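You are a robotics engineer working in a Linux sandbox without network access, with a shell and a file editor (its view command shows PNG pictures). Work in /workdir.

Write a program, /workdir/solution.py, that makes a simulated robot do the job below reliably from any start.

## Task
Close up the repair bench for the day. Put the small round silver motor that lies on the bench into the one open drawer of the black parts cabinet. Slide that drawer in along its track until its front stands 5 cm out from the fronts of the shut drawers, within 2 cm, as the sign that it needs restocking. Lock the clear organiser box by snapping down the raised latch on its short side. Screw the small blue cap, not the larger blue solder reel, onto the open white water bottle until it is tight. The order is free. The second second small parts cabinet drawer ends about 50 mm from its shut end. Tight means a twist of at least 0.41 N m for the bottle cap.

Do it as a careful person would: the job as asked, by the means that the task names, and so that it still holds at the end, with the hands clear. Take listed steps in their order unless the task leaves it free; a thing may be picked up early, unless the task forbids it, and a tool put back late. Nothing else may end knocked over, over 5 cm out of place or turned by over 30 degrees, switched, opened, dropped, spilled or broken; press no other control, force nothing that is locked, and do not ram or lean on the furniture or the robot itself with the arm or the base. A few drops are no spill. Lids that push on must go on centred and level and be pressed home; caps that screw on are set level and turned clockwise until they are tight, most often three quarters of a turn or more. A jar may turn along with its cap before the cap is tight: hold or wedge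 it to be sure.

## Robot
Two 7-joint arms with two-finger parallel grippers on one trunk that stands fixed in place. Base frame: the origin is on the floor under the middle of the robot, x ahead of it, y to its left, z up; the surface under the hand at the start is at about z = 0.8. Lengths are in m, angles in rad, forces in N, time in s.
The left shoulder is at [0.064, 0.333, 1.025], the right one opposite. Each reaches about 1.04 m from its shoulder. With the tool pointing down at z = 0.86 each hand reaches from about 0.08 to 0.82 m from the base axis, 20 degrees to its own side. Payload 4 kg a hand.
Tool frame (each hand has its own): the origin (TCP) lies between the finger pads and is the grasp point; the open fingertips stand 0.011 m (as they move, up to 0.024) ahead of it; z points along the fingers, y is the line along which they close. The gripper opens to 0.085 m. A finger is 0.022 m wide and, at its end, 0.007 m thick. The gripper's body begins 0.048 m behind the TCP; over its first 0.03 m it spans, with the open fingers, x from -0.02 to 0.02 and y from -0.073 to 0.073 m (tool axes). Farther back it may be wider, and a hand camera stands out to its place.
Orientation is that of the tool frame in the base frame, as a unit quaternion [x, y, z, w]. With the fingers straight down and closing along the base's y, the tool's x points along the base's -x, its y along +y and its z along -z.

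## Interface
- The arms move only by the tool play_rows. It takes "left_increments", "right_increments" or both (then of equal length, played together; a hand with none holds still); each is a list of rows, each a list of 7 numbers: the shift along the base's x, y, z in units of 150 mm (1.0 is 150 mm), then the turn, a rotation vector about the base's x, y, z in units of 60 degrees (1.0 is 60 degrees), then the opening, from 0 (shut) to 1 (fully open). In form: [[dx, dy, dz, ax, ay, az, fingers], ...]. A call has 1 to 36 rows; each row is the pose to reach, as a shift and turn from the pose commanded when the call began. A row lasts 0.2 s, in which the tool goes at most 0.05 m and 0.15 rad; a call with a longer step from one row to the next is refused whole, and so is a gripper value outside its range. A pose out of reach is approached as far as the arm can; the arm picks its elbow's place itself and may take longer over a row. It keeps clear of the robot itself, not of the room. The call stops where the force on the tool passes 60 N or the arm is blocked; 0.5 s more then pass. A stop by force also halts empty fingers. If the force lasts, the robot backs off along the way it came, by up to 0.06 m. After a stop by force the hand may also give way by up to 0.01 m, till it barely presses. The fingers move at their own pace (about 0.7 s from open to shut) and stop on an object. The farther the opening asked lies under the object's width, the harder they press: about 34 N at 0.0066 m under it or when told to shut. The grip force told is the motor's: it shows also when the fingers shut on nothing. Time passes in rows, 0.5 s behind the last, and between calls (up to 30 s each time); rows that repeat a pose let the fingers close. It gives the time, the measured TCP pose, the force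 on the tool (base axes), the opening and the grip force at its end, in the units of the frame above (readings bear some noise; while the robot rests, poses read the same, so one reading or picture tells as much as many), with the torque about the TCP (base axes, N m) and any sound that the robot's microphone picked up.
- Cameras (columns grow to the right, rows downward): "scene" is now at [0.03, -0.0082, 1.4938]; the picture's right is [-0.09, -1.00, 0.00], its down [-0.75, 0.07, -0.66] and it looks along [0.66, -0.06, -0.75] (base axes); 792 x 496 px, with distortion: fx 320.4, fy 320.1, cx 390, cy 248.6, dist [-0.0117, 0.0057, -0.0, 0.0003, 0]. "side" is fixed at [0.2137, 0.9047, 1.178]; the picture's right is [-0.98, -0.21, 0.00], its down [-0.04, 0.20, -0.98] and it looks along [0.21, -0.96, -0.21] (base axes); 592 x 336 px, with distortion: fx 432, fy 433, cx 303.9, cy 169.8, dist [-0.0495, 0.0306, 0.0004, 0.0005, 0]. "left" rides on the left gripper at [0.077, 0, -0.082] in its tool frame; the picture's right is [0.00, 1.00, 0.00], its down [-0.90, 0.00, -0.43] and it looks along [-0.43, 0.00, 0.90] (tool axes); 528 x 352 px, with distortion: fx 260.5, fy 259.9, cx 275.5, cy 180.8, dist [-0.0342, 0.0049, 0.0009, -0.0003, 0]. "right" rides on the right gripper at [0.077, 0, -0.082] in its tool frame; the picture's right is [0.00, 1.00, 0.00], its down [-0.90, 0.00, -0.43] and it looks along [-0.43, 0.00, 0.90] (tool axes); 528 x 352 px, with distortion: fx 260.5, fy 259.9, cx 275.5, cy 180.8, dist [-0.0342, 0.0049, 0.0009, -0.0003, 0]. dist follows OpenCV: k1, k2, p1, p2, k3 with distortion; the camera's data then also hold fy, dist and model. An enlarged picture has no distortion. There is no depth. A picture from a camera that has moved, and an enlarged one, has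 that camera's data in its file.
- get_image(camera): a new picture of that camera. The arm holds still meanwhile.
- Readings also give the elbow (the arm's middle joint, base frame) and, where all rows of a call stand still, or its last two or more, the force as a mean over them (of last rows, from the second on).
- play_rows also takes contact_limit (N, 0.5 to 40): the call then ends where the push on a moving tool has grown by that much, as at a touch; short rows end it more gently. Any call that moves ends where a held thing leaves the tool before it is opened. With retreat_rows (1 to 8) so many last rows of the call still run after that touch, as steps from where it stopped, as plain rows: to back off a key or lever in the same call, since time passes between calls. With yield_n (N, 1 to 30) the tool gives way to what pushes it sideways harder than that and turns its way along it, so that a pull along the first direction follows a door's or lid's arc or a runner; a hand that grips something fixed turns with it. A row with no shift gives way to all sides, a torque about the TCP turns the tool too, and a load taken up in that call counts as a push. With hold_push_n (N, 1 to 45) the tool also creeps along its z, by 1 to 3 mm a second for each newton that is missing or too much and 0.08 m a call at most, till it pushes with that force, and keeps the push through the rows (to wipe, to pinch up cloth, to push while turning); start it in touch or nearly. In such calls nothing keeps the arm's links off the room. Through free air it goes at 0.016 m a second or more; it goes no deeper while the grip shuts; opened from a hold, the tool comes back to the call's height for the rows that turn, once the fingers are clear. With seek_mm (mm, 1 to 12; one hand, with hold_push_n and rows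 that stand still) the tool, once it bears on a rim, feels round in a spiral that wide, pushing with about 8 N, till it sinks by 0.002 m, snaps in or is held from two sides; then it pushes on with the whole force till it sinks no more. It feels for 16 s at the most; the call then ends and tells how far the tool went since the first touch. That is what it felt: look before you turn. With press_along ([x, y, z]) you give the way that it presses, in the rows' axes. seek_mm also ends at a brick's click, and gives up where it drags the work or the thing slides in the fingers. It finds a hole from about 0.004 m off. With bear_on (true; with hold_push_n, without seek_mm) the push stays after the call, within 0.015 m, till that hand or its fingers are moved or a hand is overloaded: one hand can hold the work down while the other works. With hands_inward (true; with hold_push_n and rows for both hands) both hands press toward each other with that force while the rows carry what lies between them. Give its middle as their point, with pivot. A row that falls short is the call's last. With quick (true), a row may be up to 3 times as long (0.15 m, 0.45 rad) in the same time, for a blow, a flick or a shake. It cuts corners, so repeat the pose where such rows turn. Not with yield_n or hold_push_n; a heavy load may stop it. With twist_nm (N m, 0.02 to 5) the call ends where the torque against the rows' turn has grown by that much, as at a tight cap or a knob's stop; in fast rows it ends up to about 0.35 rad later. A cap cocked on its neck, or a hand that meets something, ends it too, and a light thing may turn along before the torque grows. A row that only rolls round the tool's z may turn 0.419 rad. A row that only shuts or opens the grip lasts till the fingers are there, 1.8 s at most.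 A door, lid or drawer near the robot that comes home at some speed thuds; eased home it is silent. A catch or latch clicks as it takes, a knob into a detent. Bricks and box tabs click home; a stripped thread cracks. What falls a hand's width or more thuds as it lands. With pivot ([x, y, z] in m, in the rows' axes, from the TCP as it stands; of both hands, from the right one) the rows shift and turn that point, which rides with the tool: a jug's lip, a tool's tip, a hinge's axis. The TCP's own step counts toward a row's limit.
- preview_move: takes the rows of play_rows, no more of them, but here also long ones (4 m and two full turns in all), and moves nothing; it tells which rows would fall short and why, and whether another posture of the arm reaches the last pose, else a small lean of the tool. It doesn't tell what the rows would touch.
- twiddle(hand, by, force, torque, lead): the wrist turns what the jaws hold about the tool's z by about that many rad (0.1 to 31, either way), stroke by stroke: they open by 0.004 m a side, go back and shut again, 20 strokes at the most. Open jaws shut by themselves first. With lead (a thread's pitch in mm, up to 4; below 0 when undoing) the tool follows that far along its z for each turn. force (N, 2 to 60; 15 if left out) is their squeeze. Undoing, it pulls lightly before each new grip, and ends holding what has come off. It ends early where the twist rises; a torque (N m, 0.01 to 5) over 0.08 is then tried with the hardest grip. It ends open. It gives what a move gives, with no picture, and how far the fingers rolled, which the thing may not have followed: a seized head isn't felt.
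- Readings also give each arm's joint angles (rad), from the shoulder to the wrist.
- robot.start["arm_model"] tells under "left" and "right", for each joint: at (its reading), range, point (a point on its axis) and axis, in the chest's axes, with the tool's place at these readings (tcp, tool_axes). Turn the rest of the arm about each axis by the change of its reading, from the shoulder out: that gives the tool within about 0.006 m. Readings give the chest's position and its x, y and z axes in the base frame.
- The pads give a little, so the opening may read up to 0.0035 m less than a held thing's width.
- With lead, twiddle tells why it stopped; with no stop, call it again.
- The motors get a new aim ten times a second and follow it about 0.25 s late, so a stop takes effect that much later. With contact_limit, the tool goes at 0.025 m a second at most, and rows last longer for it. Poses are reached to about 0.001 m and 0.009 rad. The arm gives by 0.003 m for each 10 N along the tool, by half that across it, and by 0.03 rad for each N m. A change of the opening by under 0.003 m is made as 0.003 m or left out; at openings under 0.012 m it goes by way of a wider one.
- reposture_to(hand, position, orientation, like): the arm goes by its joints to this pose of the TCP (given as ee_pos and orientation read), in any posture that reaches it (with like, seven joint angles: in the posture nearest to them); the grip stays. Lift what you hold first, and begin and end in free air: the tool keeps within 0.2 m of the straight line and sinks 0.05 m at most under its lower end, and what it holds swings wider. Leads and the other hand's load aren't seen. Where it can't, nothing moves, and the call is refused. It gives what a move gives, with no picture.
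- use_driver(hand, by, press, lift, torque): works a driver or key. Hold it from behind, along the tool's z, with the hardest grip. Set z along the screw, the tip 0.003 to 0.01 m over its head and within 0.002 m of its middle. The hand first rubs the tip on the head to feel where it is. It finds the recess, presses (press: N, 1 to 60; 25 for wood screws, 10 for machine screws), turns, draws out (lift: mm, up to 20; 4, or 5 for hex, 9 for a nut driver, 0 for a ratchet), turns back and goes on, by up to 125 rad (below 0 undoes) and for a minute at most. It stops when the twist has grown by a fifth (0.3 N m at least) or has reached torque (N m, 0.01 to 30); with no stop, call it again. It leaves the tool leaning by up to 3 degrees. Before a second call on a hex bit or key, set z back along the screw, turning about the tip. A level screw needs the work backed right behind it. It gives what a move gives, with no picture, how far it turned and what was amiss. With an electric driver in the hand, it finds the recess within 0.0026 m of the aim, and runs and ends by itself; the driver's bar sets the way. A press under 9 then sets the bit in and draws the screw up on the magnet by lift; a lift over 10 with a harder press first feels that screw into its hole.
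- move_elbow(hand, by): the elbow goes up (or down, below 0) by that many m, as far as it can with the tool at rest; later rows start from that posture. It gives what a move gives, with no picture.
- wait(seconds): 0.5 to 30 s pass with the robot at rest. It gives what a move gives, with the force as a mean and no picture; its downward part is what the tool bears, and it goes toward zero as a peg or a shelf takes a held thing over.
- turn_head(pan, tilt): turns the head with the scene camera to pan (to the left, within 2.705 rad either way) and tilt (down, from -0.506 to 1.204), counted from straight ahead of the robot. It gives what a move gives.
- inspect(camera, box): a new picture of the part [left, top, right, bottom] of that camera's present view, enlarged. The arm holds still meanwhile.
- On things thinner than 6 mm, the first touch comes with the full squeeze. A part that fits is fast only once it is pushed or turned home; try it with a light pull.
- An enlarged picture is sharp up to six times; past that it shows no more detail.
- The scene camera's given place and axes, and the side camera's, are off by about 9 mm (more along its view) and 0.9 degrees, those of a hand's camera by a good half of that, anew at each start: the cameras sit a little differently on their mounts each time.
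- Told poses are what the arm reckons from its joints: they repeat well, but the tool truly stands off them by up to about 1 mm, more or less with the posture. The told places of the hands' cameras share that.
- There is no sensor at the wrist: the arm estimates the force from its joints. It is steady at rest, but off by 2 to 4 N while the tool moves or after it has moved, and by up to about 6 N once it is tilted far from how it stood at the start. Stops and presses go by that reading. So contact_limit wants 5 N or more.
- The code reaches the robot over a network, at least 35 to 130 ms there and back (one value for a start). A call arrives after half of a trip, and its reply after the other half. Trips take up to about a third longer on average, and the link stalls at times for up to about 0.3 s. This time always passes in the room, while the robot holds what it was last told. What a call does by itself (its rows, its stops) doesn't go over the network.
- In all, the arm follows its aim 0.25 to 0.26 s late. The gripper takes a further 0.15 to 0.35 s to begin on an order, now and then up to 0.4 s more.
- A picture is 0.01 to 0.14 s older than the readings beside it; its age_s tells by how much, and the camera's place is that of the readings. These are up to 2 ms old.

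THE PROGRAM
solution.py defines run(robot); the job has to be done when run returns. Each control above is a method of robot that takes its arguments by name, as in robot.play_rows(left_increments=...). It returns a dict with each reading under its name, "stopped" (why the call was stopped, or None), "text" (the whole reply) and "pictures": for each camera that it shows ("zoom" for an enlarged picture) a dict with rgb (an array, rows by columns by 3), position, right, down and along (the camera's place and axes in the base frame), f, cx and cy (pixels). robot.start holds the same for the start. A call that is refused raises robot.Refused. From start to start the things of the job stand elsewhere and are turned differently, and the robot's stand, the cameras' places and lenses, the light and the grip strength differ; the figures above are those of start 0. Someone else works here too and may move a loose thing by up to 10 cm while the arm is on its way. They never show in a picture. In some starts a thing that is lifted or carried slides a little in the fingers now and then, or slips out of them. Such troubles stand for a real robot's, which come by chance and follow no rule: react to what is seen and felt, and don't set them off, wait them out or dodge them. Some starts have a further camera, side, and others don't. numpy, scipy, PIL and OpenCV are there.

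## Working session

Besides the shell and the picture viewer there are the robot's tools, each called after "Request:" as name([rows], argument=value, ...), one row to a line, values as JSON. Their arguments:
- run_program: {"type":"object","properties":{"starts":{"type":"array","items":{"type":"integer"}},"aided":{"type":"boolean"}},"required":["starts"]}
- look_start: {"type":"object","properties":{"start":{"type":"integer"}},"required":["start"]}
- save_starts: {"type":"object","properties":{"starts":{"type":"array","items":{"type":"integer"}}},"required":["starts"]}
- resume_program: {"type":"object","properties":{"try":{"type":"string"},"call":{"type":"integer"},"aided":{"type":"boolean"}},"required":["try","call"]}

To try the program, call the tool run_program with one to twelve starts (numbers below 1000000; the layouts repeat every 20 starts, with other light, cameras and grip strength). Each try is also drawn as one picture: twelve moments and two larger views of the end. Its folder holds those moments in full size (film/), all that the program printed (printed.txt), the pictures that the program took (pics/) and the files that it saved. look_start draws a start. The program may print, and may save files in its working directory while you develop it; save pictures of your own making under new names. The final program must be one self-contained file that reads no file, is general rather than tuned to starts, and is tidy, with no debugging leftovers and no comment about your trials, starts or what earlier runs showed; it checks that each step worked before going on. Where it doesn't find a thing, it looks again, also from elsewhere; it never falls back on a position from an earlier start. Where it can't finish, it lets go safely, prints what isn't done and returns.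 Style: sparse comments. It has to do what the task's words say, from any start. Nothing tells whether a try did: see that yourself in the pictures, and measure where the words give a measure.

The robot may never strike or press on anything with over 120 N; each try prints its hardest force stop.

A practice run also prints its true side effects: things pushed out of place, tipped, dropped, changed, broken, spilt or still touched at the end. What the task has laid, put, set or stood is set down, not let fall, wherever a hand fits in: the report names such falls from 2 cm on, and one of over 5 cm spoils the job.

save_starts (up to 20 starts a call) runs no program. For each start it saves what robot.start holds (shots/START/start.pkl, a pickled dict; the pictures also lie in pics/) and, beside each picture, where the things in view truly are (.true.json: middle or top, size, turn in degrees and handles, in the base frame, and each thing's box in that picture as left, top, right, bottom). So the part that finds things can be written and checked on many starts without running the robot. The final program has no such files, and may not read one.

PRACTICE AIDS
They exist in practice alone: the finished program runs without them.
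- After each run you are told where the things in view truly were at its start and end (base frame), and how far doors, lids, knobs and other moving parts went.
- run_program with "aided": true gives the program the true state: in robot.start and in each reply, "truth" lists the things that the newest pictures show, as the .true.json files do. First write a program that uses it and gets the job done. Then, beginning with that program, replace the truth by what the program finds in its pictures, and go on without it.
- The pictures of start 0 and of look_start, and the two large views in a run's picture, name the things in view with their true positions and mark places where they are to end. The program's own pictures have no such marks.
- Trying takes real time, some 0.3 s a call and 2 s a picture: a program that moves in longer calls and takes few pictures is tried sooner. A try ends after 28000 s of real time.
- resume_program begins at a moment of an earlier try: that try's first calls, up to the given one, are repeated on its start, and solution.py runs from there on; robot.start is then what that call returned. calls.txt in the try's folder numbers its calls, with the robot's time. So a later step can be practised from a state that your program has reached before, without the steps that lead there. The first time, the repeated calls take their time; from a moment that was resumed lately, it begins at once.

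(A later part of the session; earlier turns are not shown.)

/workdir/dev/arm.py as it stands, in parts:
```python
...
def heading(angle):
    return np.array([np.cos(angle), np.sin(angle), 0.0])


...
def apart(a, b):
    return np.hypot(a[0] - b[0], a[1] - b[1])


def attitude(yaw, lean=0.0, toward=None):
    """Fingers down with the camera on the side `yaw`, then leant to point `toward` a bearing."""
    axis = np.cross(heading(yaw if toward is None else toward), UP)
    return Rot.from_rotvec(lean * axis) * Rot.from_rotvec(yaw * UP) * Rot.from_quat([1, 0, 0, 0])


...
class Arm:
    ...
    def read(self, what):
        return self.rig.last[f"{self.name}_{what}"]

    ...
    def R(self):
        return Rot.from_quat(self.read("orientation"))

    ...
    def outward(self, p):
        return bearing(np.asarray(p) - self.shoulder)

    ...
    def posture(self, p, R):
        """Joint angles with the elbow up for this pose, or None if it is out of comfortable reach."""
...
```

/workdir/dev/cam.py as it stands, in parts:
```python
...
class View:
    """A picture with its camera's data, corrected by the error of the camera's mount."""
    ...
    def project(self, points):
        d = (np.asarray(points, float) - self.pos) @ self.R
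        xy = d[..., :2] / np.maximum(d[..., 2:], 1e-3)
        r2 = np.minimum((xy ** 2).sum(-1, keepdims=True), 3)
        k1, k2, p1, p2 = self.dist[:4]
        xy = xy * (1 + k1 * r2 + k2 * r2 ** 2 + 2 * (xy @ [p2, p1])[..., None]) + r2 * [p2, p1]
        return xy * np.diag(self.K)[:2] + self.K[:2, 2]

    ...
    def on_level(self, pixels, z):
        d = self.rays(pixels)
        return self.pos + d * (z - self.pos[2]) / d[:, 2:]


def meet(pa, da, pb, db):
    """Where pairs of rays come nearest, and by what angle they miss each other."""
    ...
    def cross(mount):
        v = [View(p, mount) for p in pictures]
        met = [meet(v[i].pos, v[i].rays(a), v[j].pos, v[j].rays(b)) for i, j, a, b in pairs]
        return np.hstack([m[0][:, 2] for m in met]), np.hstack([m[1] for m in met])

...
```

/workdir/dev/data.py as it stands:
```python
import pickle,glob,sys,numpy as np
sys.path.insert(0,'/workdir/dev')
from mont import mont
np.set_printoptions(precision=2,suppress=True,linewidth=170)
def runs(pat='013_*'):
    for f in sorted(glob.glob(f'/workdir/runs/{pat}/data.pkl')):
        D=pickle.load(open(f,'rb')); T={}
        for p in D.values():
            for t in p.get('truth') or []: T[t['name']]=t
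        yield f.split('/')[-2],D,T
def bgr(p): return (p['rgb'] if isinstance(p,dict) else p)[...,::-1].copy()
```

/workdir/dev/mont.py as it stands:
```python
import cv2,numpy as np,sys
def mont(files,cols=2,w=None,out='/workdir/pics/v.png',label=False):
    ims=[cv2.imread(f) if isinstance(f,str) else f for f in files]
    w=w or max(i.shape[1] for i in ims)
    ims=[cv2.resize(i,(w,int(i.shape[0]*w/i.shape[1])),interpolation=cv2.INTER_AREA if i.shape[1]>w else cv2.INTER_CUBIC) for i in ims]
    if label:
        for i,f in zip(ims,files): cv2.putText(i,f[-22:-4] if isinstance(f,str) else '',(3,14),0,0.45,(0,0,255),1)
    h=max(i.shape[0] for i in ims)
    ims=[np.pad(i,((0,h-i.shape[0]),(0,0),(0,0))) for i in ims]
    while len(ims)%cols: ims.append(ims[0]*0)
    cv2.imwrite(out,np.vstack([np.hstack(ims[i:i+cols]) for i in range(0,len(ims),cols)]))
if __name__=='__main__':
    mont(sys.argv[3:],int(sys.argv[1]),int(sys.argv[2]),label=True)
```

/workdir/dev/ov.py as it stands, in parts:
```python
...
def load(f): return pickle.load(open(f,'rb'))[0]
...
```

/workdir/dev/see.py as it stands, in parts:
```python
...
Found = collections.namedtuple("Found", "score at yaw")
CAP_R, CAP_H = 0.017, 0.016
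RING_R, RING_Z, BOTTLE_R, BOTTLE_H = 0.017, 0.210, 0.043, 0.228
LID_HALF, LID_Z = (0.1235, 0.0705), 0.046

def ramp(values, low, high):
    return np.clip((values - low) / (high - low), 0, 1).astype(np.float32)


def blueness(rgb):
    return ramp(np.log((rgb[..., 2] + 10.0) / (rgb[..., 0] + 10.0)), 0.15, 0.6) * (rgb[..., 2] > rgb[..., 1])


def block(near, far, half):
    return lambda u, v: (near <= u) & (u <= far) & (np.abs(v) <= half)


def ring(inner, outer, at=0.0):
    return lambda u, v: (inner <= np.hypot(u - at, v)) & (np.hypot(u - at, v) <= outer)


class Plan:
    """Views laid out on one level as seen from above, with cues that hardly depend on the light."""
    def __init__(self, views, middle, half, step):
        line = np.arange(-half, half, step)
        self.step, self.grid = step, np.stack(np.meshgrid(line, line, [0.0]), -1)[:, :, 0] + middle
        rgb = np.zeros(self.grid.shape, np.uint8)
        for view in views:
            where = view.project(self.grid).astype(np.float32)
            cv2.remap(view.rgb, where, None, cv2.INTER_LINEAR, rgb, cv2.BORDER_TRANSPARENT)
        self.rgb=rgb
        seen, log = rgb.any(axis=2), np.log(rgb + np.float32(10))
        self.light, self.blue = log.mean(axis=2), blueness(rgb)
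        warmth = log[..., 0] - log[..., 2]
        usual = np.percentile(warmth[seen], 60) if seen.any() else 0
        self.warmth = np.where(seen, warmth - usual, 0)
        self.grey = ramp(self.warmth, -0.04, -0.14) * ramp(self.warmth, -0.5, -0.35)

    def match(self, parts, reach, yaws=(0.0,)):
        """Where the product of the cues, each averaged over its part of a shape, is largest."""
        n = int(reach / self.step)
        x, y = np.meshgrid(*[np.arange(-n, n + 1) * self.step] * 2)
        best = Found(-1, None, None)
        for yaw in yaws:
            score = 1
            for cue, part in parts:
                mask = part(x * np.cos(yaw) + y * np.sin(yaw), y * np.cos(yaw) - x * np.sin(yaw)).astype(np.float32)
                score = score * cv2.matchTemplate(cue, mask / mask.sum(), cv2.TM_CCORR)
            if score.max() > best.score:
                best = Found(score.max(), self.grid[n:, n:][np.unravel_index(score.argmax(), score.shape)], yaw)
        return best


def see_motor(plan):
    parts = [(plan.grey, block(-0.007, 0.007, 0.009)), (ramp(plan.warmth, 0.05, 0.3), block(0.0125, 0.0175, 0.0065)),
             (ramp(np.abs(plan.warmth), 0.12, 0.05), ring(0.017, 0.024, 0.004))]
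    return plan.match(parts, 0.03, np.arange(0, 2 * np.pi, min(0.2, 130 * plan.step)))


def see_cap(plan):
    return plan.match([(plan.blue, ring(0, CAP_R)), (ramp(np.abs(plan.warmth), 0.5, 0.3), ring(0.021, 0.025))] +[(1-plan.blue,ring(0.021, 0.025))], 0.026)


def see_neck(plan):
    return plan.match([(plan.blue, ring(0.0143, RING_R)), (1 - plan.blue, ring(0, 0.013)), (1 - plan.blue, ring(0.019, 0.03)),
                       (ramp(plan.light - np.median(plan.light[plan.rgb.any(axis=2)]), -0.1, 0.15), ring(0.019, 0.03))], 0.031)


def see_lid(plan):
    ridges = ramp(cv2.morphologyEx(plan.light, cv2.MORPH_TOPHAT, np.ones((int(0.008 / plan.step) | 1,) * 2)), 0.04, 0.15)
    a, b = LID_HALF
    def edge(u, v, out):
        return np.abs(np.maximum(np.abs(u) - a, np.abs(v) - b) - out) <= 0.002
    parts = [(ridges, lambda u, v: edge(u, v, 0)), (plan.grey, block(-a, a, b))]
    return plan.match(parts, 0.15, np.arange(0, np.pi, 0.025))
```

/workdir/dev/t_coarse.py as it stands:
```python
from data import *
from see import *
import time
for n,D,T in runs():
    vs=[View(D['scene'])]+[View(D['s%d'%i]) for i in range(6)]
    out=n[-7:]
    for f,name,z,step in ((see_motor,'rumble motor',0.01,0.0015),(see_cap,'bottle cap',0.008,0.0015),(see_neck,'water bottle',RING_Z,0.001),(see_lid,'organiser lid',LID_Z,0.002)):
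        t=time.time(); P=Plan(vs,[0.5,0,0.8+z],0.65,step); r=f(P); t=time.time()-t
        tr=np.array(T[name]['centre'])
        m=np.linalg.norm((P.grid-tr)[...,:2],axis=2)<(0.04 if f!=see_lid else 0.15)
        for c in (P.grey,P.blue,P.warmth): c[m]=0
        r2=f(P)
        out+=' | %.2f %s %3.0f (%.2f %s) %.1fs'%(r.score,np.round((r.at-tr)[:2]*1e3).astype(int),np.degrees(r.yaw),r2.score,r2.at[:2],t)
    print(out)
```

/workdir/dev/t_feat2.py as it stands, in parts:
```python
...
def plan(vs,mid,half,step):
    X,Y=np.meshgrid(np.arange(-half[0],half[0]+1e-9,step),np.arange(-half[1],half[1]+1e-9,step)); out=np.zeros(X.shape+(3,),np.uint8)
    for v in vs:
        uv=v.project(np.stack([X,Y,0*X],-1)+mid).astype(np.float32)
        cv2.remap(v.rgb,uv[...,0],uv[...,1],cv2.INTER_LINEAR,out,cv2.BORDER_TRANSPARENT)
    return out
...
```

```bash
cd /workdir/dev; python - <<'E'
s=open('see.py').read()
s=s.replace("""        line = np.arange(-half, half, step)
        self.step, self.grid = step, np.stack(np.meshgrid(line, line, [0.0]), -1)[:, :, 0] + middle
""","""        lines = [np.arange(-h, h, step) for h in np.broadcast_to(half, 2)]
        self.step, self.grid = step, np.stack(np.meshgrid(*lines, [0.0]), -1)[:, :, 0] + middle
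""")
i=s.index("        seen, log =");j=s.index("    def match")
s=s[:i]+"""        seen, log = rgb.any(axis=2), np.log(rgb + np.float32(10))
        light, warmth = log.mean(axis=2), log[..., 0] - log[..., 2]
        usual = np.median(light[seen]), np.percentile(warmth[seen], 60)
        self.light, self.warmth = light - usual[0], np.where(seen, warmth - usual[1], 0)
        self.blue = blueness(rgb)
        self.grey = ramp(self.warmth, -0.04, -0.14) * ramp(self.warmth, -0.5, -0.35)
        self.bare = ramp(np.abs(self.warmth), 0.12, 0.07) * ramp(self.light, -1.0, -0.7)

"""+s[j:]
i=s.index("    def match")
s=s[:i]+'''    def match(self, parts, reach, yaws=(0.0,)):
        """Where the product of the cues, each averaged over its part of a shape and weighted, is largest."""
        n = int(reach / self.step)
        x, y = np.meshgrid(*[np.arange(-n, n + 1) * self.step] * 2)
        best = Found(-1, None, None)
        for yaw in yaws:
            score = 1
            for cue, part, weight in parts:
                mask = part(x * np.cos(yaw) + y * np.sin(yaw), y * np.cos(yaw) - x * np.sin(yaw)).astype(np.float32)
                score = score * np.abs(cv2.matchTemplate(cue, mask / mask.sum(), cv2.TM_CCORR)) ** weight
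            if score.max() > best.score:
                best = Found(score.max(), self.grid[n:, n:][np.unravel_index(score.argmax(), score.shape)], yaw)
        return best


def see_motor(plan):
    brass = ramp(plan.warmth, 0.05, 0.3)
    parts = [(plan.grey, block(-0.007, 0.007, 0.009), 1), (brass, block(0.0125, 0.0175, 0.0065), 0.5),
             (plan.bare, ring(0.017, 0.022, 0.004), 3)]
    return plan.match(parts, 0.027, np.arange(0, 2 * np.pi, min(0.2, 130 * plan.step)))


def see_cap(plan):
    return plan.match([(plan.blue, ring(0, CAP_R), 1), (1 - plan.blue, ring(0.022, 0.026), 2)], 0.027)


def see_neck(plan):
    band = ring(0.0143, RING_R)
    halves = [lambda u, v, a=a: band(u, v) & (u * np.cos(a) + v * np.sin(a) > 0.004) for a in np.arange(4) * np.pi / 2]
    white = ramp(plan.light, -0.1, 0.15) * (1 - plan.blue)
    parts = [(plan.blue, half, 0.25) for half in halves] + [(1 - plan.blue, ring(0, 0.013), 3), (white, ring(0.019, 0.03), 1)]
    return plan.match(parts, 0.031)


def see_lid(plan):
    lines = cv2.morphologyEx(plan.light, cv2.MORPH_TOPHAT, np.ones((int(0.008 / plan.step) | 1,) * 2))

    def frame(inner, outer):
        return lambda u, v: block(-LID_L - outer, LID_L + outer, LID_W + outer)(u, v) ^ block(-LID_L - inner, LID_L + inner, LID_W + inner)(u, v)

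    parts = [(ramp(lines, 0.04, 0.15), frame(-0.002, 0.002), 1), (plan.grey, block(-LID_L, LID_L, LID_W), 1),
             (plan.bare, frame(0.008, 0.02), 1)]
    return plan.match(parts, 0.17, np.arange(0, np.pi, 0.025))
'''
s=s.replace("LID_HALF, LID_Z = (0.1235, 0.0705), 0.046","LID_L, LID_W, LID_Z = 0.1235, 0.0705, 0.046")
open('see.py','w').write(s)
s=open('t_coarse.py').read()
s=s.replace("[0.5,0,0.8+z],0.65,","[0.5,0,0.8+z],(0.42,0.75),").replace("RING_Z,0.001)","RING_Z,0.0012)")
open('t_coarse.py','w').write(s)
E
timeout 300 python -u t_coarse.py
cat > t_lid.py <<'E'
from data import *
from see import *
C=pickle.load(open('cal.pkl','rb'))
ims=[]
for n,D,T in runs():
    m,z=C[n,'left']; vs=[View(D['latch'],m),View(D['latchz'],m)]
    pv=np.array(T['organiser latch']['pivot'])
    P=Plan(vs,pv+[0,0.11,0],(0.1,0.16),0.0005); im=bgr(P.rgb)
    for y in (0,0.247,-0.022): cv2.line(im,(0,int((y+0.05)/0.0005)),(30,int((y+0.05)/0.0005)),(0,0,255))
    for x in (0,-0.08,0.06,0.017,-0.017): cv2.line(im,(int((x+0.1)/0.0005),0),(int((x+0.1)/0.0005),30),(0,0,255))
    ims.append(im)
    if len(ims)==3: break
mont(ims,3,500)
E
python t_lid.py
```

```text
start20 | 0.64 [-2  8] 257 (0.19 [0.66 0.07]) 1.7s | 0.98 [0 4]   0 (0.58 [0.81 0.15]) 0.7s | 0.26 [-8  5]   0 (0.10 [0.36 0.13]) 1.2s | 0.31 [-23  -5]  92 (0.08 [0.5 0.2]) 2.2s
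start22 | 0.30 [14 -3] 156 (0.23 [0.73 0.12]) 1.1s | 0.99 [9 0]   0 (0.57 [0.89 0.19]) 0.5s | 0.36 [5 4]   0 (0.04 [ 0.43 -0.03]) 1.2s | 0.31 [13  7]  90 (0.07 [ 0.38 -0.51]) 2.3s
start23 | 0.55 [-4 -6]  34 (0.21 [0.72 0.06]) 1.3s | 0.97 [ 0 -4]   0 (0.54 [0.88 0.13]) 0.6s | 0.14 [ 4 -5]   0 (0.04 [ 0.4  -0.09]) 1.1s | 0.32 [-5 -3]  90 (0.06 [ 0.36 -0.52]) 2.4s
start25 | 0.59 [ 8 10] 201 (0.19 [0.67 0.07]) 1.2s | 0.99 [2 5]   0 (0.61 [0.82 0.14]) 0.5s | 0.28 [-2  5]   0 (0.20 [ 0.47 -0.34]) 1.3s | 0.27 [-11   7]  90 (0.06 [ 0.55 -0.52]) 2.1s
start27 | 0.54 [ 1 20] 290 (0.18 [0.71 0.08]) 1.1s | 0.99 [ 0 16]   0 (0.58 [0.87 0.16]) 0.5s | 0.28 [-5 19]   0 (0.10 [0.44 0.13]) 1.1s | 0.29 [-19  19]  90 (0.06 [ 0.58 -0.5 ]) 2.2s
start29 | 0.37 [14  2]  89 (0.18 [0.65 0.08]) 1.1s | 1.00 [17 14]   0 (0.59 [0.82 0.16]) 0.5s | 0.22 [20 15]   0 (0.07 [ 0.64 -0.47]) 1.0s | 0.36 [39 39]  90 (0.07 [0.72 0.06]) 2.2s
start31 | 0.55 [-10  10] 268 (0.21 [0.71 0.02]) 1.2s | 0.99 [-8  6]   0 (0.59 [0.87 0.09]) 0.5s | 0.36 [-6  6]   0 (0.10 [ 0.5  -0.39]) 1.2s | 0.30 [ 1 11]  90 (0.05 [ 0.41 -0.54]) 2.2s
start34 | 0.43 [10 -3] 168 (0.22 [0.66 0.06]) 1.1s | 0.96 [ 2 -7]   0 (0.53 [0.8  0.13]) 0.5s | 0.20 [-1 -5]   0 (0.04 [ 0.38 -0.08]) 1.2s | 0.31 [-25 -23]  95 (0.07 [0.74 0.25]) 2.1s
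start39 | 0.31 [-6 -7] 145 (0.18 [0.69 0.05]) 1.1s | 0.97 [ -6 -10]   0 (0.56 [0.84 0.12]) 0.5s | 0.16 [ -3 -10]   0 (0.05 [ 0.4  -0.05]) 0.9s | 0.40 [-25 -37]  90 (0.06 [ 0.55 -0.52]) 2.0s
```

View /workdir/pics/v.png

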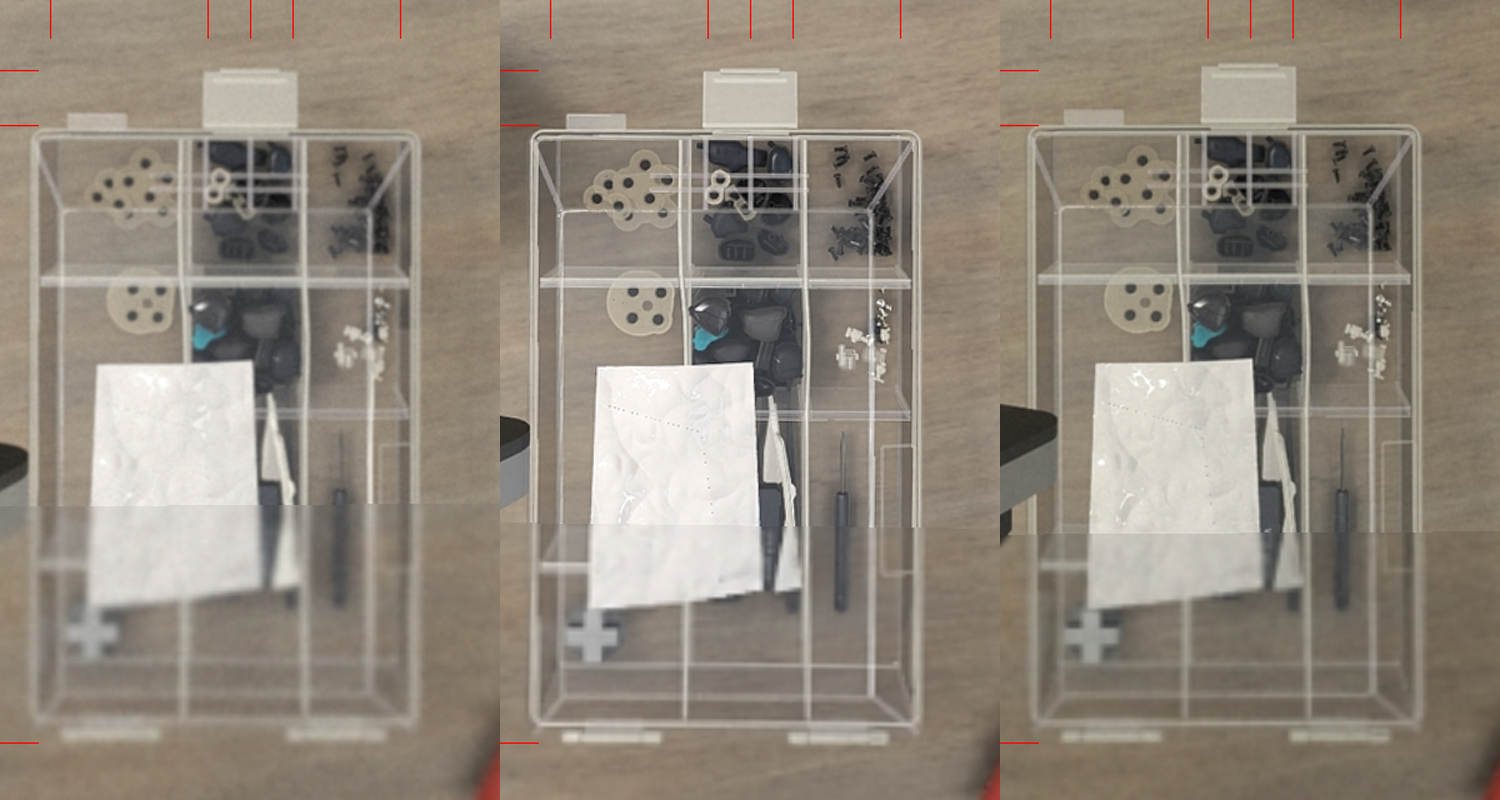

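```bash
cd /workdir/dev; sed -i 's/LID_L, LID_W, LID_Z = .*/LID_L, LID_W, LID_Z = 0.118, 0.076, 0.046/' see.py; cat >> see.py <<'E'


def see_tab(plan, yaws):
    """The raised latch: a pale flap with bare bench round it. Its place is that of its hinge."""
    pale = ramp(plan.warmth, -0.03, -0.08)
    flap = block(0.002, 0.022, 0.018)
    parts = [(pale, flap, 1), (1 - pale, block(0.0235, 0.029, 0.018), 1), (1 - pale, lambda u, v: block(0.008, 0.022, 0.025)(u, v) & ~flap(u, v), 1)]
    return plan.match(parts, 0.04, yaws)


def fit_blue(views, guess, radius, height, free=2):
    """Fits an upright cylinder to the outline of the blue patch at `guess`: its middle, and the share of the outline that fits."""
    outlines = []
    for view in views:
        mask = (cv2.GaussianBlur(blueness(view.rgb), None, 0.8) > 0.5).astype(np.uint8)
        contours = [c[:, 0] for c in cv2.findContours(mask, cv2.RETR_EXTERNAL, cv2.CHAIN_APPROX_NONE)[0] if len(c) > 40]
        contours = [c for c in contours if apart(view.on_level(c, guess[2]).mean(axis=0), guess) < radius]
        if not contours:
            return guess, 0.0
        points = np.vstack(contours)
        hull = cv2.convexHull(points)
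        outlines.append(points[[cv2.pointPolygonTest(hull, (float(u), float(v)), True) < 1.5 for u, v in points]])

    def misses(shift):
        at = guess + np.r_[shift, np.zeros(3 - free)]
        levels = at[2] + np.linspace(-height, height, 9) / 2
        return np.hstack([np.min([np.linalg.norm((view.on_level(points, z) - at)[:, :2], axis=1) for z in levels], axis=0)
                          for view, points in zip(views, outlines)]) - radius

    fit = least_squares(misses, np.zeros(free), loss="cauchy", f_scale=0.0003, x_scale=0.001)
    return guess + np.r_[fit.x, np.zeros(3 - free)], np.mean(np.abs(fit.fun) < 0.0006), np.median(fit.fun)
E
cat > t_fine.py <<'E'
from data import *
from see import *
import time
C=pickle.load(open('cal.pkl','rb'))
for n,D,T in runs('01[23]_*'):
    z=(C[n,'left'][1]+C[n,'right'][1])/2
    V=lambda k,h:[View(D[k],C[n,h][0]),View(D[k+'z'],C[n,h][0])]
    tr=np.array(T['rumble motor']['centre']); ya=np.radians(T['rumble motor']['yaw'])
    r=see_motor(Plan(V('motor','right'),[*tr[:2],z+0.01],0.05,0.0004)); d=(r.at-tr)*1e3
    out=n[-2:]+' motor %.2f along %.1f across %.1f yaw %3.0f'%(r.score,d@heading(r.yaw),d@heading(r.yaw+np.pi/2),np.degrees(r.yaw-ya)%360)
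    tr=np.array(T['bottle cap']['centre']); r=see_cap(Plan(V('cap','left'),[*tr[:2],z+0.008],0.15,0.001))
    at,sh,md=fit_blue(V('cap','left')[1:],r.at,CAP_R,CAP_H); out+=' | cap %.2f %s %.2f %.2f'%(r.score,(at-tr)[:2]*1e3,sh,md*1e3)
    tr=np.array(T['water bottle']['centre']); r=see_neck(Plan(V('neck','left'),[*tr[:2],z+RING_Z],0.15,0.001))
    at,sh,md=fit_blue(V('neck','left')[1:],r.at,RING_R,0.001); out+=' | neck %.2f %s %.2f %.2f'%(r.score,(at-tr)[:2]*1e3,sh,md*1e3)
    pv=np.array(T['organiser latch']['pivot']); vs=V('latch','left')
    r=see_lid(Plan(vs[:1],[pv[0],pv[1]+0.1,z+LID_Z],0.25,0.002)); out+=' | lid %.2f %3.0f'%(r.score,np.degrees(r.yaw))
    for ya in (r.yaw,r.yaw+np.pi):
        q=see_tab(Plan(vs,r.at+heading(ya)*(LID_L+0.003),0.065,0.0005),[ya]); out+=' %.2f'%q.score
    out+=' %s'%((q.at-pv)[:2]*1e3)
    print(out)
E
timeout 300 python -u t_fine.py
```

```text
26 motor 0.58 along -5.2 across 1.4 yaw 360 | cap 0.99 [-1.8   0.32] 0.55 -0.43 | neck 0.26 [ 1.04 -1.55] 1.00 -0.08 | lid 0.26  90 0.24 0.90 [-0.49 -1.5 ]
38 motor 0.67 along -4.7 across 0.3 yaw 359 | cap 0.99 [-1.16  0.68] 0.54 -0.47 | neck 0.32 [ 1.01 -1.62] 1.00 -0.03 | lid 0.32  90 0.31 0.87 [ 0.01 -2.  ]
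20 motor 0.78 along -2.8 across -0.5 yaw   2 | cap 0.96 [1.33 0.35] 0.42 -0.98 | neck 0.24 [-0.59 -0.02] 0.96 -0.04 | lid 0.33  90 0.30 0.88 [0.01 0.  ]
22 motor 0.67 along -5.4 across 1.7 yaw 359 | cap 0.97 [-1.51  1.03] 0.54 -0.33 | neck 0.20 [0.   0.06] 1.00 -0.06 | lid 0.38  90 0.31 0.88 [0.01 0.  ]
23 motor 0.77 along -5.6 across -0.9 yaw   2 | cap 0.97 [-2.35 -0.35] 0.52 -0.33 | neck 0.25 [-0.14 -2.29] 1.00 -0.03 | lid 0.34  90 0.29 0.87 [-0.49 -2.  ]
25 motor 0.74 along -4.8 across -0.6 yaw 360 | cap 0.98 [-2.31  0.29] 0.55 -0.35 | neck 0.27 [-0.81 -2.65] 0.98 -0.04 | lid 0.27  90 0.32 0.88 [-0.49 -2.5 ]
27 motor 0.65 along -4.3 across 0.2 yaw 360 | cap 0.95 [-4.12  1.79] 0.50 -0.58 | neck 0.25 [-0.85 -2.07] 0.99 -0.02 | lid 0.27  90 0.29 0.89 [-2.49 -1.5 ]
29 motor 0.84 along -4.0 across 2.0 yaw 359 | cap 0.96 [-1.4   2.35] 0.50 -0.54 | neck 0.32 [ 0.14 -0.74] 1.00 -0.04 | lid 0.27  90 0.43 0.87 [ 0.01 -0.5 ]
31 motor 0.78 along -4.9 across -1.5 yaw 360 | cap 0.96 [-1.25  0.07] 0.51 -0.53 | neck 0.35 [-0.06 -2.25] 1.00 -0.03 | lid 0.24  89 0.32 0.88 [-0.02 -1.97]
34 motor 0.61 along -6.4 across -0.7 yaw   1 | cap 0.97 [-2.    1.67] 0.52 -0.49 | neck 0.25 [-0.68 -1.63] 1.00 -0.03 | lid 0.36  89 0.32 0.87 [-1.02 -1.47]
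39 motor 0.66 along -5.7 across -0.3 yaw   1 | cap 0.97 [-2.08  1.18] 0.53 -0.34 | neck 0.33 [-1.21 -1.45] 1.00 -0.04 | lid 0.23  90 0.27 0.89 [-1.49  0.  ]
```

```bash
cd /workdir/dev; cat > t_cap.py <<'E'
from data import *
from see import *
ims=[]
for k,(n,D,T) in enumerate(runs('013_*')):
    if k not in (0,2,4,5): continue
    v=View(D['capz']); u=v.project(T['bottle cap']['centre']).astype(int)
    rgb=v.rgb[u[1]-70:u[1]+70,u[0]-70:u[0]+70]
    b=np.log((rgb[...,2]+10.)/(rgb[...,0]+10.))
    ims+=[bgr(rgb),cv2.applyColorMap(np.clip(60+b*160,0,255).astype(np.uint8),cv2.COLORMAP_JET)]
    print(b[70,::4])
mont(ims,4,420)
E
python t_cap.py
```

```text
[-0.24 -0.24 -0.24 -0.25 -0.27 -0.23 -0.24 -0.21  0.51  0.71  0.67  0.66  0.67  0.67  0.65  0.65  0.65  0.65  0.64  0.63  0.62  0.64  0.64  0.61  0.63  0.63  0.62  0.62
  0.63  0.52  0.47 -0.16 -0.24 -0.24 -0.24]
[-0.3  -0.29 -0.29 -0.31 -0.29 -0.28 -0.28 -0.26 -0.26 -0.26 -0.26 -0.25 -0.1   0.71  0.73  0.69  0.69  0.68  0.7   0.69  0.67  0.67  0.67  0.67  0.66  0.65  0.63  0.65
  0.63  0.63  0.61  0.6   0.61  0.58  0.49]
[-0.28 -0.28 -0.29 -0.27 -0.28 -0.28 -0.24  0.46  0.71  0.66  0.63  0.64  0.64  0.63  0.64  0.62  0.63  0.63  0.62  0.62  0.61  0.6   0.6   0.6   0.6   0.6   0.61  0.6
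  0.51  0.38 -0.2  -0.26 -0.26 -0.27 -0.26]
[-0.26 -0.25 -0.25 -0.25 -0.24 -0.26 -0.26 -0.26 -0.28 -0.26 -0.26 -0.24  0.65  0.72  0.65  0.66  0.64  0.64  0.64  0.64  0.63  0.64  0.62  0.63  0.62  0.62  0.61  0.61
  0.6   0.61  0.6   0.59  0.57  0.47  0.4 ]
```

View /workdir/pics/v.png

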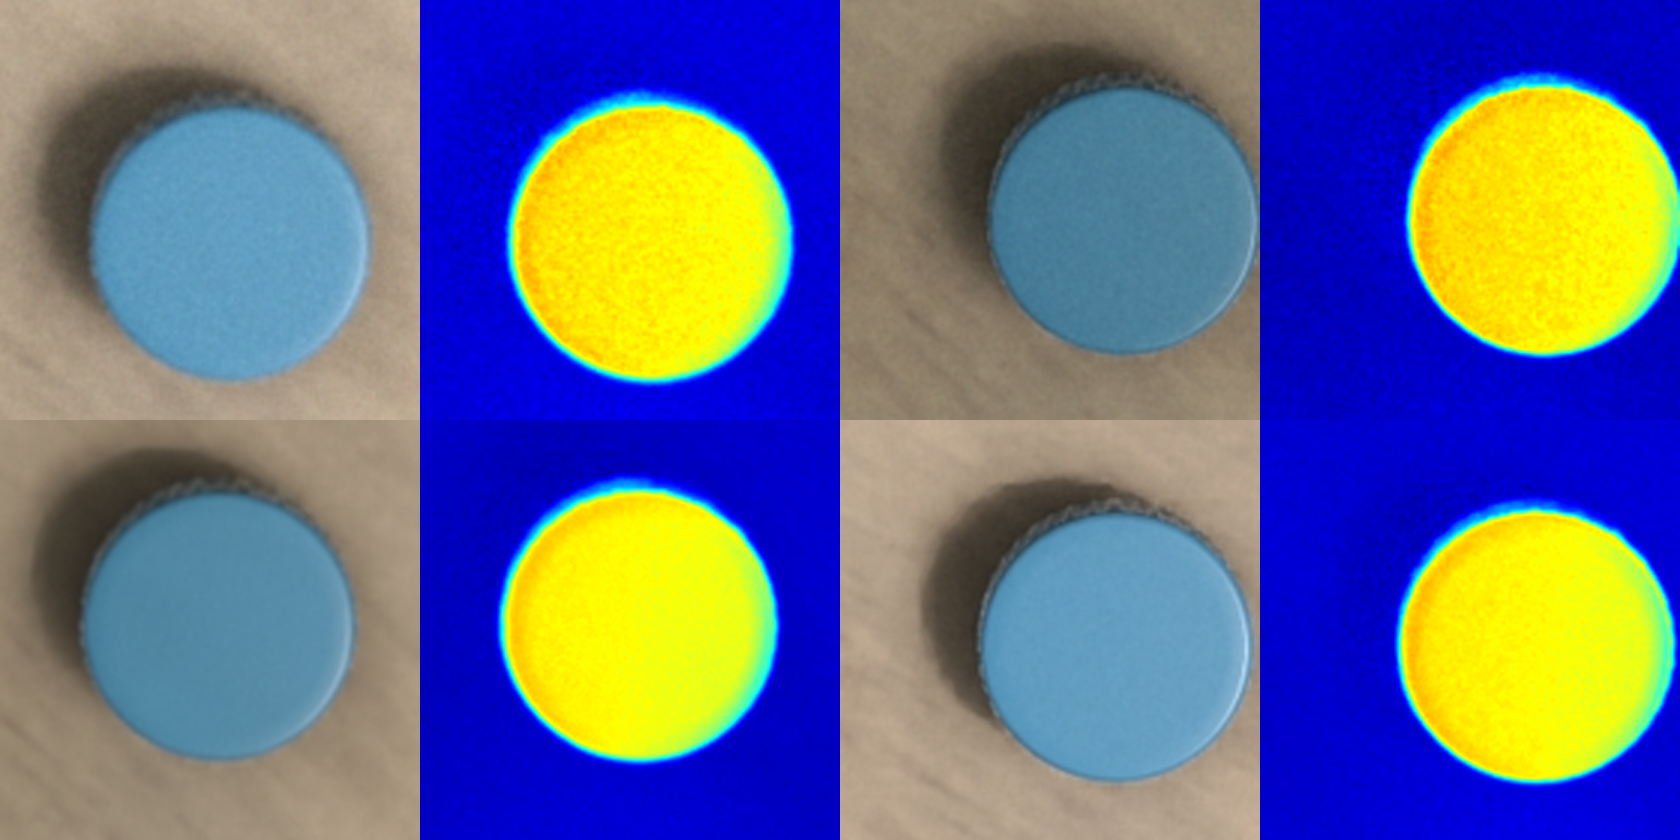

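```bash
cd /workdir/dev; cat > t_lab0.py <<'E'
from data import *
ims=[]
for k,(n,D,T) in enumerate(runs('013_*')):
    if k not in (0,2,3,8): continue
    ims+=[bgr(D['cab%dz'%i]) for i in range(3)]
mont(ims,3,528)
E
python t_lab0.py
```

```text
(no output)
```

View /workdir/pics/v.png

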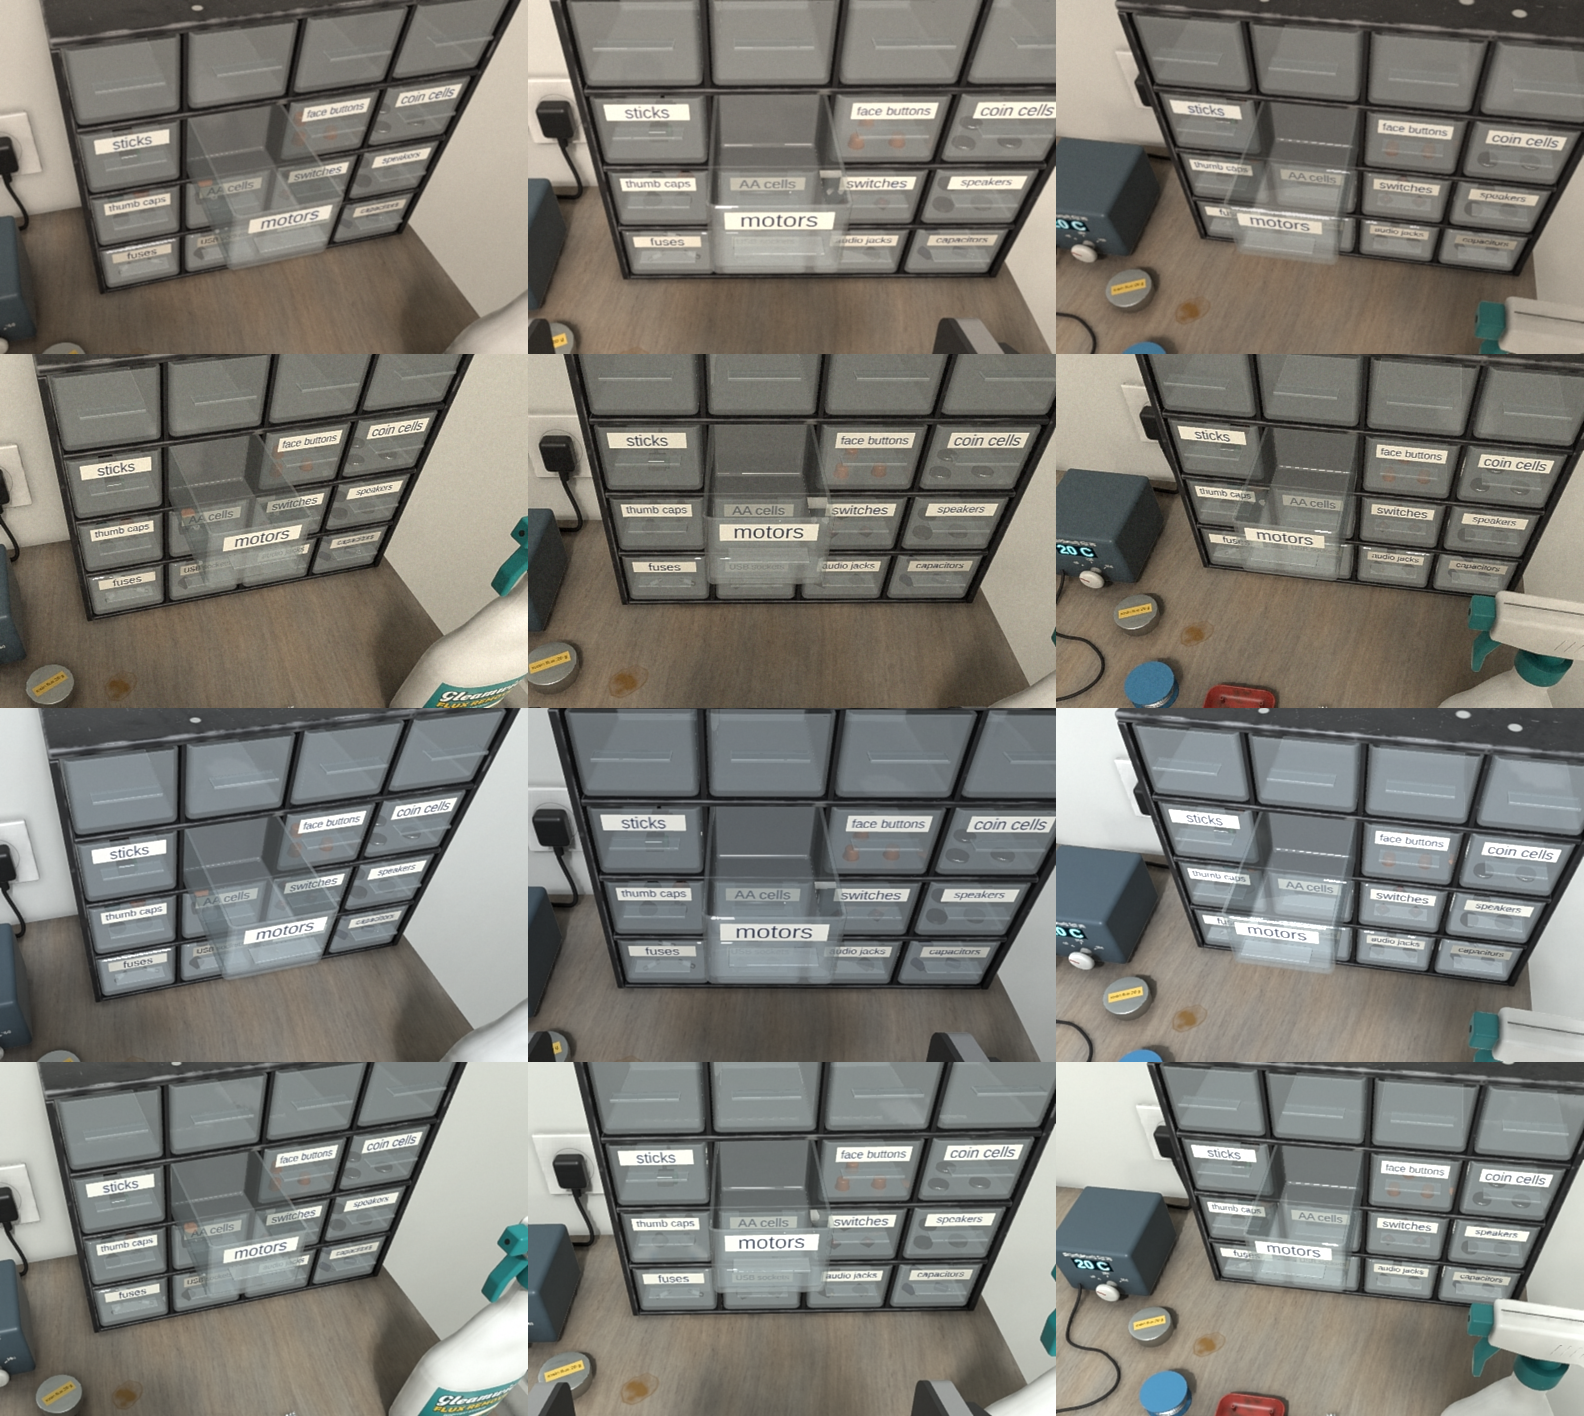

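```bash
cd /workdir/dev; cat >> see.py <<'E'


LABEL_W = 0.06
Drawer = collections.namedtuple("Drawer", "label inward out")


def see_labels(view):
    """Rays to the middles of pale, wide patches with writing on them, and how far off their width puts them."""
    grey, found = cv2.cvtColor(view.rgb, cv2.COLOR_RGB2GRAY), []
    for level in range(240, 80, -6):
        mask = (grey > level).astype(np.uint8)
        for contour in cv2.findContours(mask, cv2.RETR_CCOMP, cv2.CHAIN_APPROX_SIMPLE)[0]:
            hull = cv2.convexHull(contour)
            middle, sides, angle = cv2.minAreaRect(hull)
            long, short = max(sides), min(sides)
            if not (25 < long and 3.2 * short < long < 9 * short and cv2.contourArea(contour) > 0.72 * long * short):
                continue
            inside = cv2.fillConvexPoly(np.zeros_like(mask), hull, 1) > 0
            if 0.45 < mask[inside].mean() < 0.95:
                found.append((*np.argwhere(inside).mean(axis=0)[::-1], inside.sum() / (short + 1)))
    found = np.array([np.median(group, axis=0) for group in groups(found, lambda a, b: apart(a, b) < 5) if len(group) > 1]).reshape(-1, 3)
    if not len(found):
        return []
    rays = view.rays(found[:, :2])
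    return list(zip(rays, LABEL_W * view.K[0, 0] / found[:, 2] / (rays @ view.R[:, 2])))


def groups(items, near):
    result = []
    for item in items:
        group = next((g for g in result if near(g[0], item)), None)
        result.append([item]) if group is None else group.append(item)
    return result


def see_drawer(views):
    """The open drawer: the one whose label stands out from the plane of the others."""
    seen, points = [(view.pos, ray, far) for view in views for ray, far in see_labels(view)], []
    for (pa, a, far_a), (pb, b, far_b) in itertools.combinations(seen, 2):
        if np.linalg.norm(pa - pb) > 0.05:
            point, miss = meet(pa, a, pb, b)
            sizes = np.linalg.norm([point - pa, point - pb], axis=1) / [far_a, far_b]
            if abs(miss) < 0.006 and np.all(np.abs(sizes - 1) < 0.15):
                points.append(point)
    return np.array([[*np.mean(group, axis=0),len(group)] for group in groups(points, lambda a, b: np.linalg.norm(a - b) < 0.015)])
E
cat > t_lab.py <<'E'
from data import *
from see import *
import time
C=pickle.load(open('cal.pkl','rb'))
np.set_printoptions(precision=0)
for n,D,T in runs():
    vs=[View(D['cab%dz'%i],C[n,'right'][0]) for i in range(3)]
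    c=np.array(T['second second small parts cabinet drawer']['centre'])
    t=time.time(); P=see_drawer(vs); t=time.time()-t
    S=np.array([v.pos+r*f for v in [View(D['s%d'%i]) for i in range(6)] for r,f in see_labels(v)])
    print(n[-2:],[len(see_labels(v)) for v in vs],'%.1fs'%t,'scene',len(S),(np.median(S,0)-c)*1e3,S.std(0)*1e3)
    P[:,:3]=(P[:,:3]-c)*1e3; P=P[np.argsort(P[:,0])]
    print('   ',*[tuple(int(round(a)) for a in p) for p in P])
    v=vs[1]; lab=P[0,:3]/1e3+c; print('    size',[round(np.linalg.norm(lab-v.pos)/f,2) for v in vs for r,f in see_labels(v) if np.linalg.norm(np.cross(r,lab-v.pos))<0.005])
E
timeout 300 python -u t_lab.py
```

```text
20 [13, 14, 14] 0.6s scene 34 [  1.  36. -76.] [334. 517. 343.]
    (-75, 0, 29, 3) (44, 97, -133, 1) (45, 0, -40, 1) (47, 97, -42, 5) (49, -98, -43, 3) (50, 98, 29, 3) (50, -97, 30, 3) (50, -194, 30, 3) (51, -196, -44, 3) (54, -197, -120, 1)
    size [np.float64(1.03), np.float64(1.1), np.float64(1.08)]
22 [12, 13, 13] 1.2s scene 41 [-22.   3. -46.] [371. 442. 340.]
    (-75, -1, 29, 3) (36, 97, -104, 1) (44, 97, -40, 2) (48, -97, -116, 1) (49, -97, -43, 3) (49, -2, -44, 1) (49, -194, -117, 3) (50, -194, -44, 3) (50, -194, 29, 3) (50, -98, 29, 3) (50, 97, 29, 3) (51, 97, -118, 1) (59, 103, -51, 1)
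    size [np.float64(1.06), np.float64(1.07), np.float64(1.06)]
23 [14, 12, 14] 1.1s scene 33 [-22.  14. -69.] [371. 459. 369.]
    (-75, 2, 29, 3) (44, -95, -111, 1) (47, 2, -42, 1) (48, 99, -43, 3) (49, -96, -42, 3) (49, 99, 29, 3) (49, -192, -115, 3) (49, -192, -43, 3) (50, -192, 30, 3) (50, -95, 29, 3) (54, 99, -121, 1)
    size [np.float64(1.05), np.float64(1.1), np.float64(1.07)]
25 [15, 14, 14] 0.8s scene 32 [-18. 122. -56.] [352. 459. 375.]
    (-75, 1, 29, 3) (34, -95, -98, 1) (43, 99, -131, 1) (50, 99, -43, 3) (50, -97, -43, 3) (50, 2, -44, 1) (51, 99, 29, 3) (51, -193, 29, 3) (51, -96, 29, 3) (51, -193, -44, 3) (51, 99, -118, 1) (53, -194, -119, 1)
    size [np.float64(1.04), np.float64(1.09), np.float64(1.07)]
27 [12, 11, 15] 0.9s scene 32 [-10.  42. -68.] [430. 466. 399.]
    (-73, -1, 27, 3) (49, -98, -116, 1) (50, -98, -45, 1) (51, 96, -44, 3) (51, -195, -46, 3) (52, -196, 26, 3) (52, -195, -120, 3) (52, -99, 27, 3) (53, 96, -120, 1) (53, 96, 27, 3)
    size [np.float64(1.06), np.float64(1.09), np.float64(1.07)]
29 [13, 14, 15] 1.1s scene 31 [-12. 127.  -5.] [358. 408. 372.]
    (-76, 1, 30, 3) (44, 2, -37, 1) (48, 99, -42, 3) (48, 99, -115, 1) (49, -96, -42, 3) (49, 99, 30, 3) (49, -96, 30, 3) (50, -193, 29, 1) (50, -193, -44, 3) (51, -193, -118, 1)
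    size [np.float64(1.04), np.float64(1.11), np.float64(1.08)]
31 [12, 13, 15] 0.9s scene 25 [-32. 119. -55.] [342. 376. 339.]
    (-77, 0, 31, 3) (34, 96, -102, 1) (43, -1, -39, 1) (46, 98, -112, 2) (46, -96, -40, 3) (47, 97, -41, 3) (47, -193, -41, 3) (47, -193, -114, 3) (47, -96, 31, 3) (48, 97, 31, 3) (48, -96, -115, 1) (57, -99, -124, 2)
    size [np.float64(1.02), np.float64(1.09), np.float64(1.07)]
34 [15, 12, 14] 0.8s scene 35 [  6. 114. -83.] [271. 508. 358.]
    (-71, 0, 24, 3) (46, -99, -113, 1) (46, 99, -136, 1) (52, 99, -120, 1) (54, -196, 24, 1) (55, 98, 25, 2) (55, 98, -49, 3) (56, -197, -51, 2) (57, -99, -51, 3) (58, -99, 23, 3) (58, -197, -127, 3) (62, 1, -55, 1)
    size [np.float64(1.05), np.float64(1.12), np.float64(1.08)]
39 [13, 13, 14] 0.7s scene 37 [  15.   18. -117.] [290. 508. 350.]
    (-73, 1, 28, 3) (50, -96, -116, 1) (51, 100, -45, 5) (51, 2, -45, 1) (53, -96, -45, 3) (53, 100, 27, 3) (54, -96, 28, 3) (54, -194, -119, 3) (54, -194, -46, 3) (54, -194, 28, 3) (55, 100, -121, 1)
    size [np.float64(1.06), np.float64(1.09), np.float64(1.07)]
```

```bash
cd /workdir/dev; cat > t_hold.py <<'E'
from data import *
from arm import *
class Rig: pass
r=Rig(); r.last=pickle.load(open('../shots/0/start.pkl','rb')); R=Arm(r,'right'); L=Arm(r,'left')
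print(R.range.T)
for b in [(0.25,0.33),(0.25,0.05),(0.3,0.05),(0.38,0.0),(0.3,-0.08),(0.44,0.17),(0.41,0.34),(0.57,0.185),(0.6,0.4),(0.45,0.45)]:
    s='%s out %.1f: '%(b,R.outward([*b,0]))
    for phi in np.arange(0.9,2.5,0.2):
        qs=[R.posture(np.array([*b,z]),attitude(phi-np.pi,np.pi/2,phi)) for z in (0.968,1.18)]
        w=np.array([*b,0.968])-0.31*heading(phi)-R.shoulder
        if any(q is None for q in qs): s+=' %.1f --          '%phi
        else: s+=' %.1f d%.2f m%.2f  '%(phi,np.linalg.norm(w),min(np.minimum(q-R.range[:,0],R.range[:,1]-q).min() for q in qs))
    print(s)
E
python t_hold.py
```

```text
[[-3.05 -2.2  -3.05  0.03 -3.05 -2.04 -3.05]
 [ 3.05  2.2   3.05  2.53  3.05  2.04  3.05]]
(0.25, 0.33) out 1.3:  0.9 d0.43 m0.58   1.1 d0.39 m0.26   1.3 --           1.5 d0.40 m0.30   1.7 d0.43 m0.59   1.9 d0.47 m0.68   2.1 d0.53 m0.63   2.3 d0.59 m0.53  
(0.25, 0.05) out 1.1:  0.9 --           1.1 --           1.3 --           1.5 --           1.7 --           1.9 d0.31 m0.20   2.1 d0.37 m0.33   2.3 d0.43 m0.21  
(0.3, 0.05) out 1.0:  0.9 --           1.1 --           1.3 --           1.5 --           1.7 d0.29 m0.16   1.9 d0.35 m0.36   2.1 d0.41 m0.29   2.3 d0.47 m0.16  
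(0.38, 0.0) out 0.8:  0.9 --           1.1 --           1.3 --           1.5 d0.30 m0.19   1.7 d0.36 m0.39   1.9 d0.42 m0.30   2.1 d0.48 m0.16   2.3 --          
(0.3, -0.08) out 0.8:  0.9 --           1.1 --           1.3 --           1.5 --           1.7 d0.29 m0.15   1.9 d0.34 m0.18   2.1 d0.40 m0.08   2.3 --          
(0.44, 0.17) out 0.9:  0.9 --           1.1 d0.33 m0.26   1.3 d0.36 m0.39   1.5 d0.41 m0.54   1.7 d0.46 m0.58   1.9 d0.52 m0.51   2.1 d0.59 m0.36   2.3 d0.65 m0.18  
(0.41, 0.34) out 1.1:  0.9 d0.46 m0.25   1.1 --           1.3 d0.46 m0.29   1.5 d0.49 m0.63   1.7 d0.54 m0.79   1.9 d0.59 m0.71   2.1 d0.65 m0.58   2.3 d0.71 m0.29  
(0.57, 0.185) out 0.8:  0.9 d0.42 m0.11   1.1 d0.44 m0.46   1.3 d0.48 m0.75   1.5 d0.53 m0.71   1.7 d0.59 m0.62   1.9 d0.65 m0.49   2.1 d0.71 m0.26   2.3 --          
(0.6, 0.4) out 0.9:  0.9 --           1.1 d0.61 m0.26   1.3 d0.63 m0.65   1.5 --           1.7 --           1.9 --           2.1 --           2.3 --          
(0.45, 0.45) out 1.1:  0.9 d0.58 m0.31   1.1 --           1.3 d0.58 m0.29   1.5 d0.60 m0.66   1.7 d0.64 m0.90   1.9 --           2.1 --           2.3 --          
```

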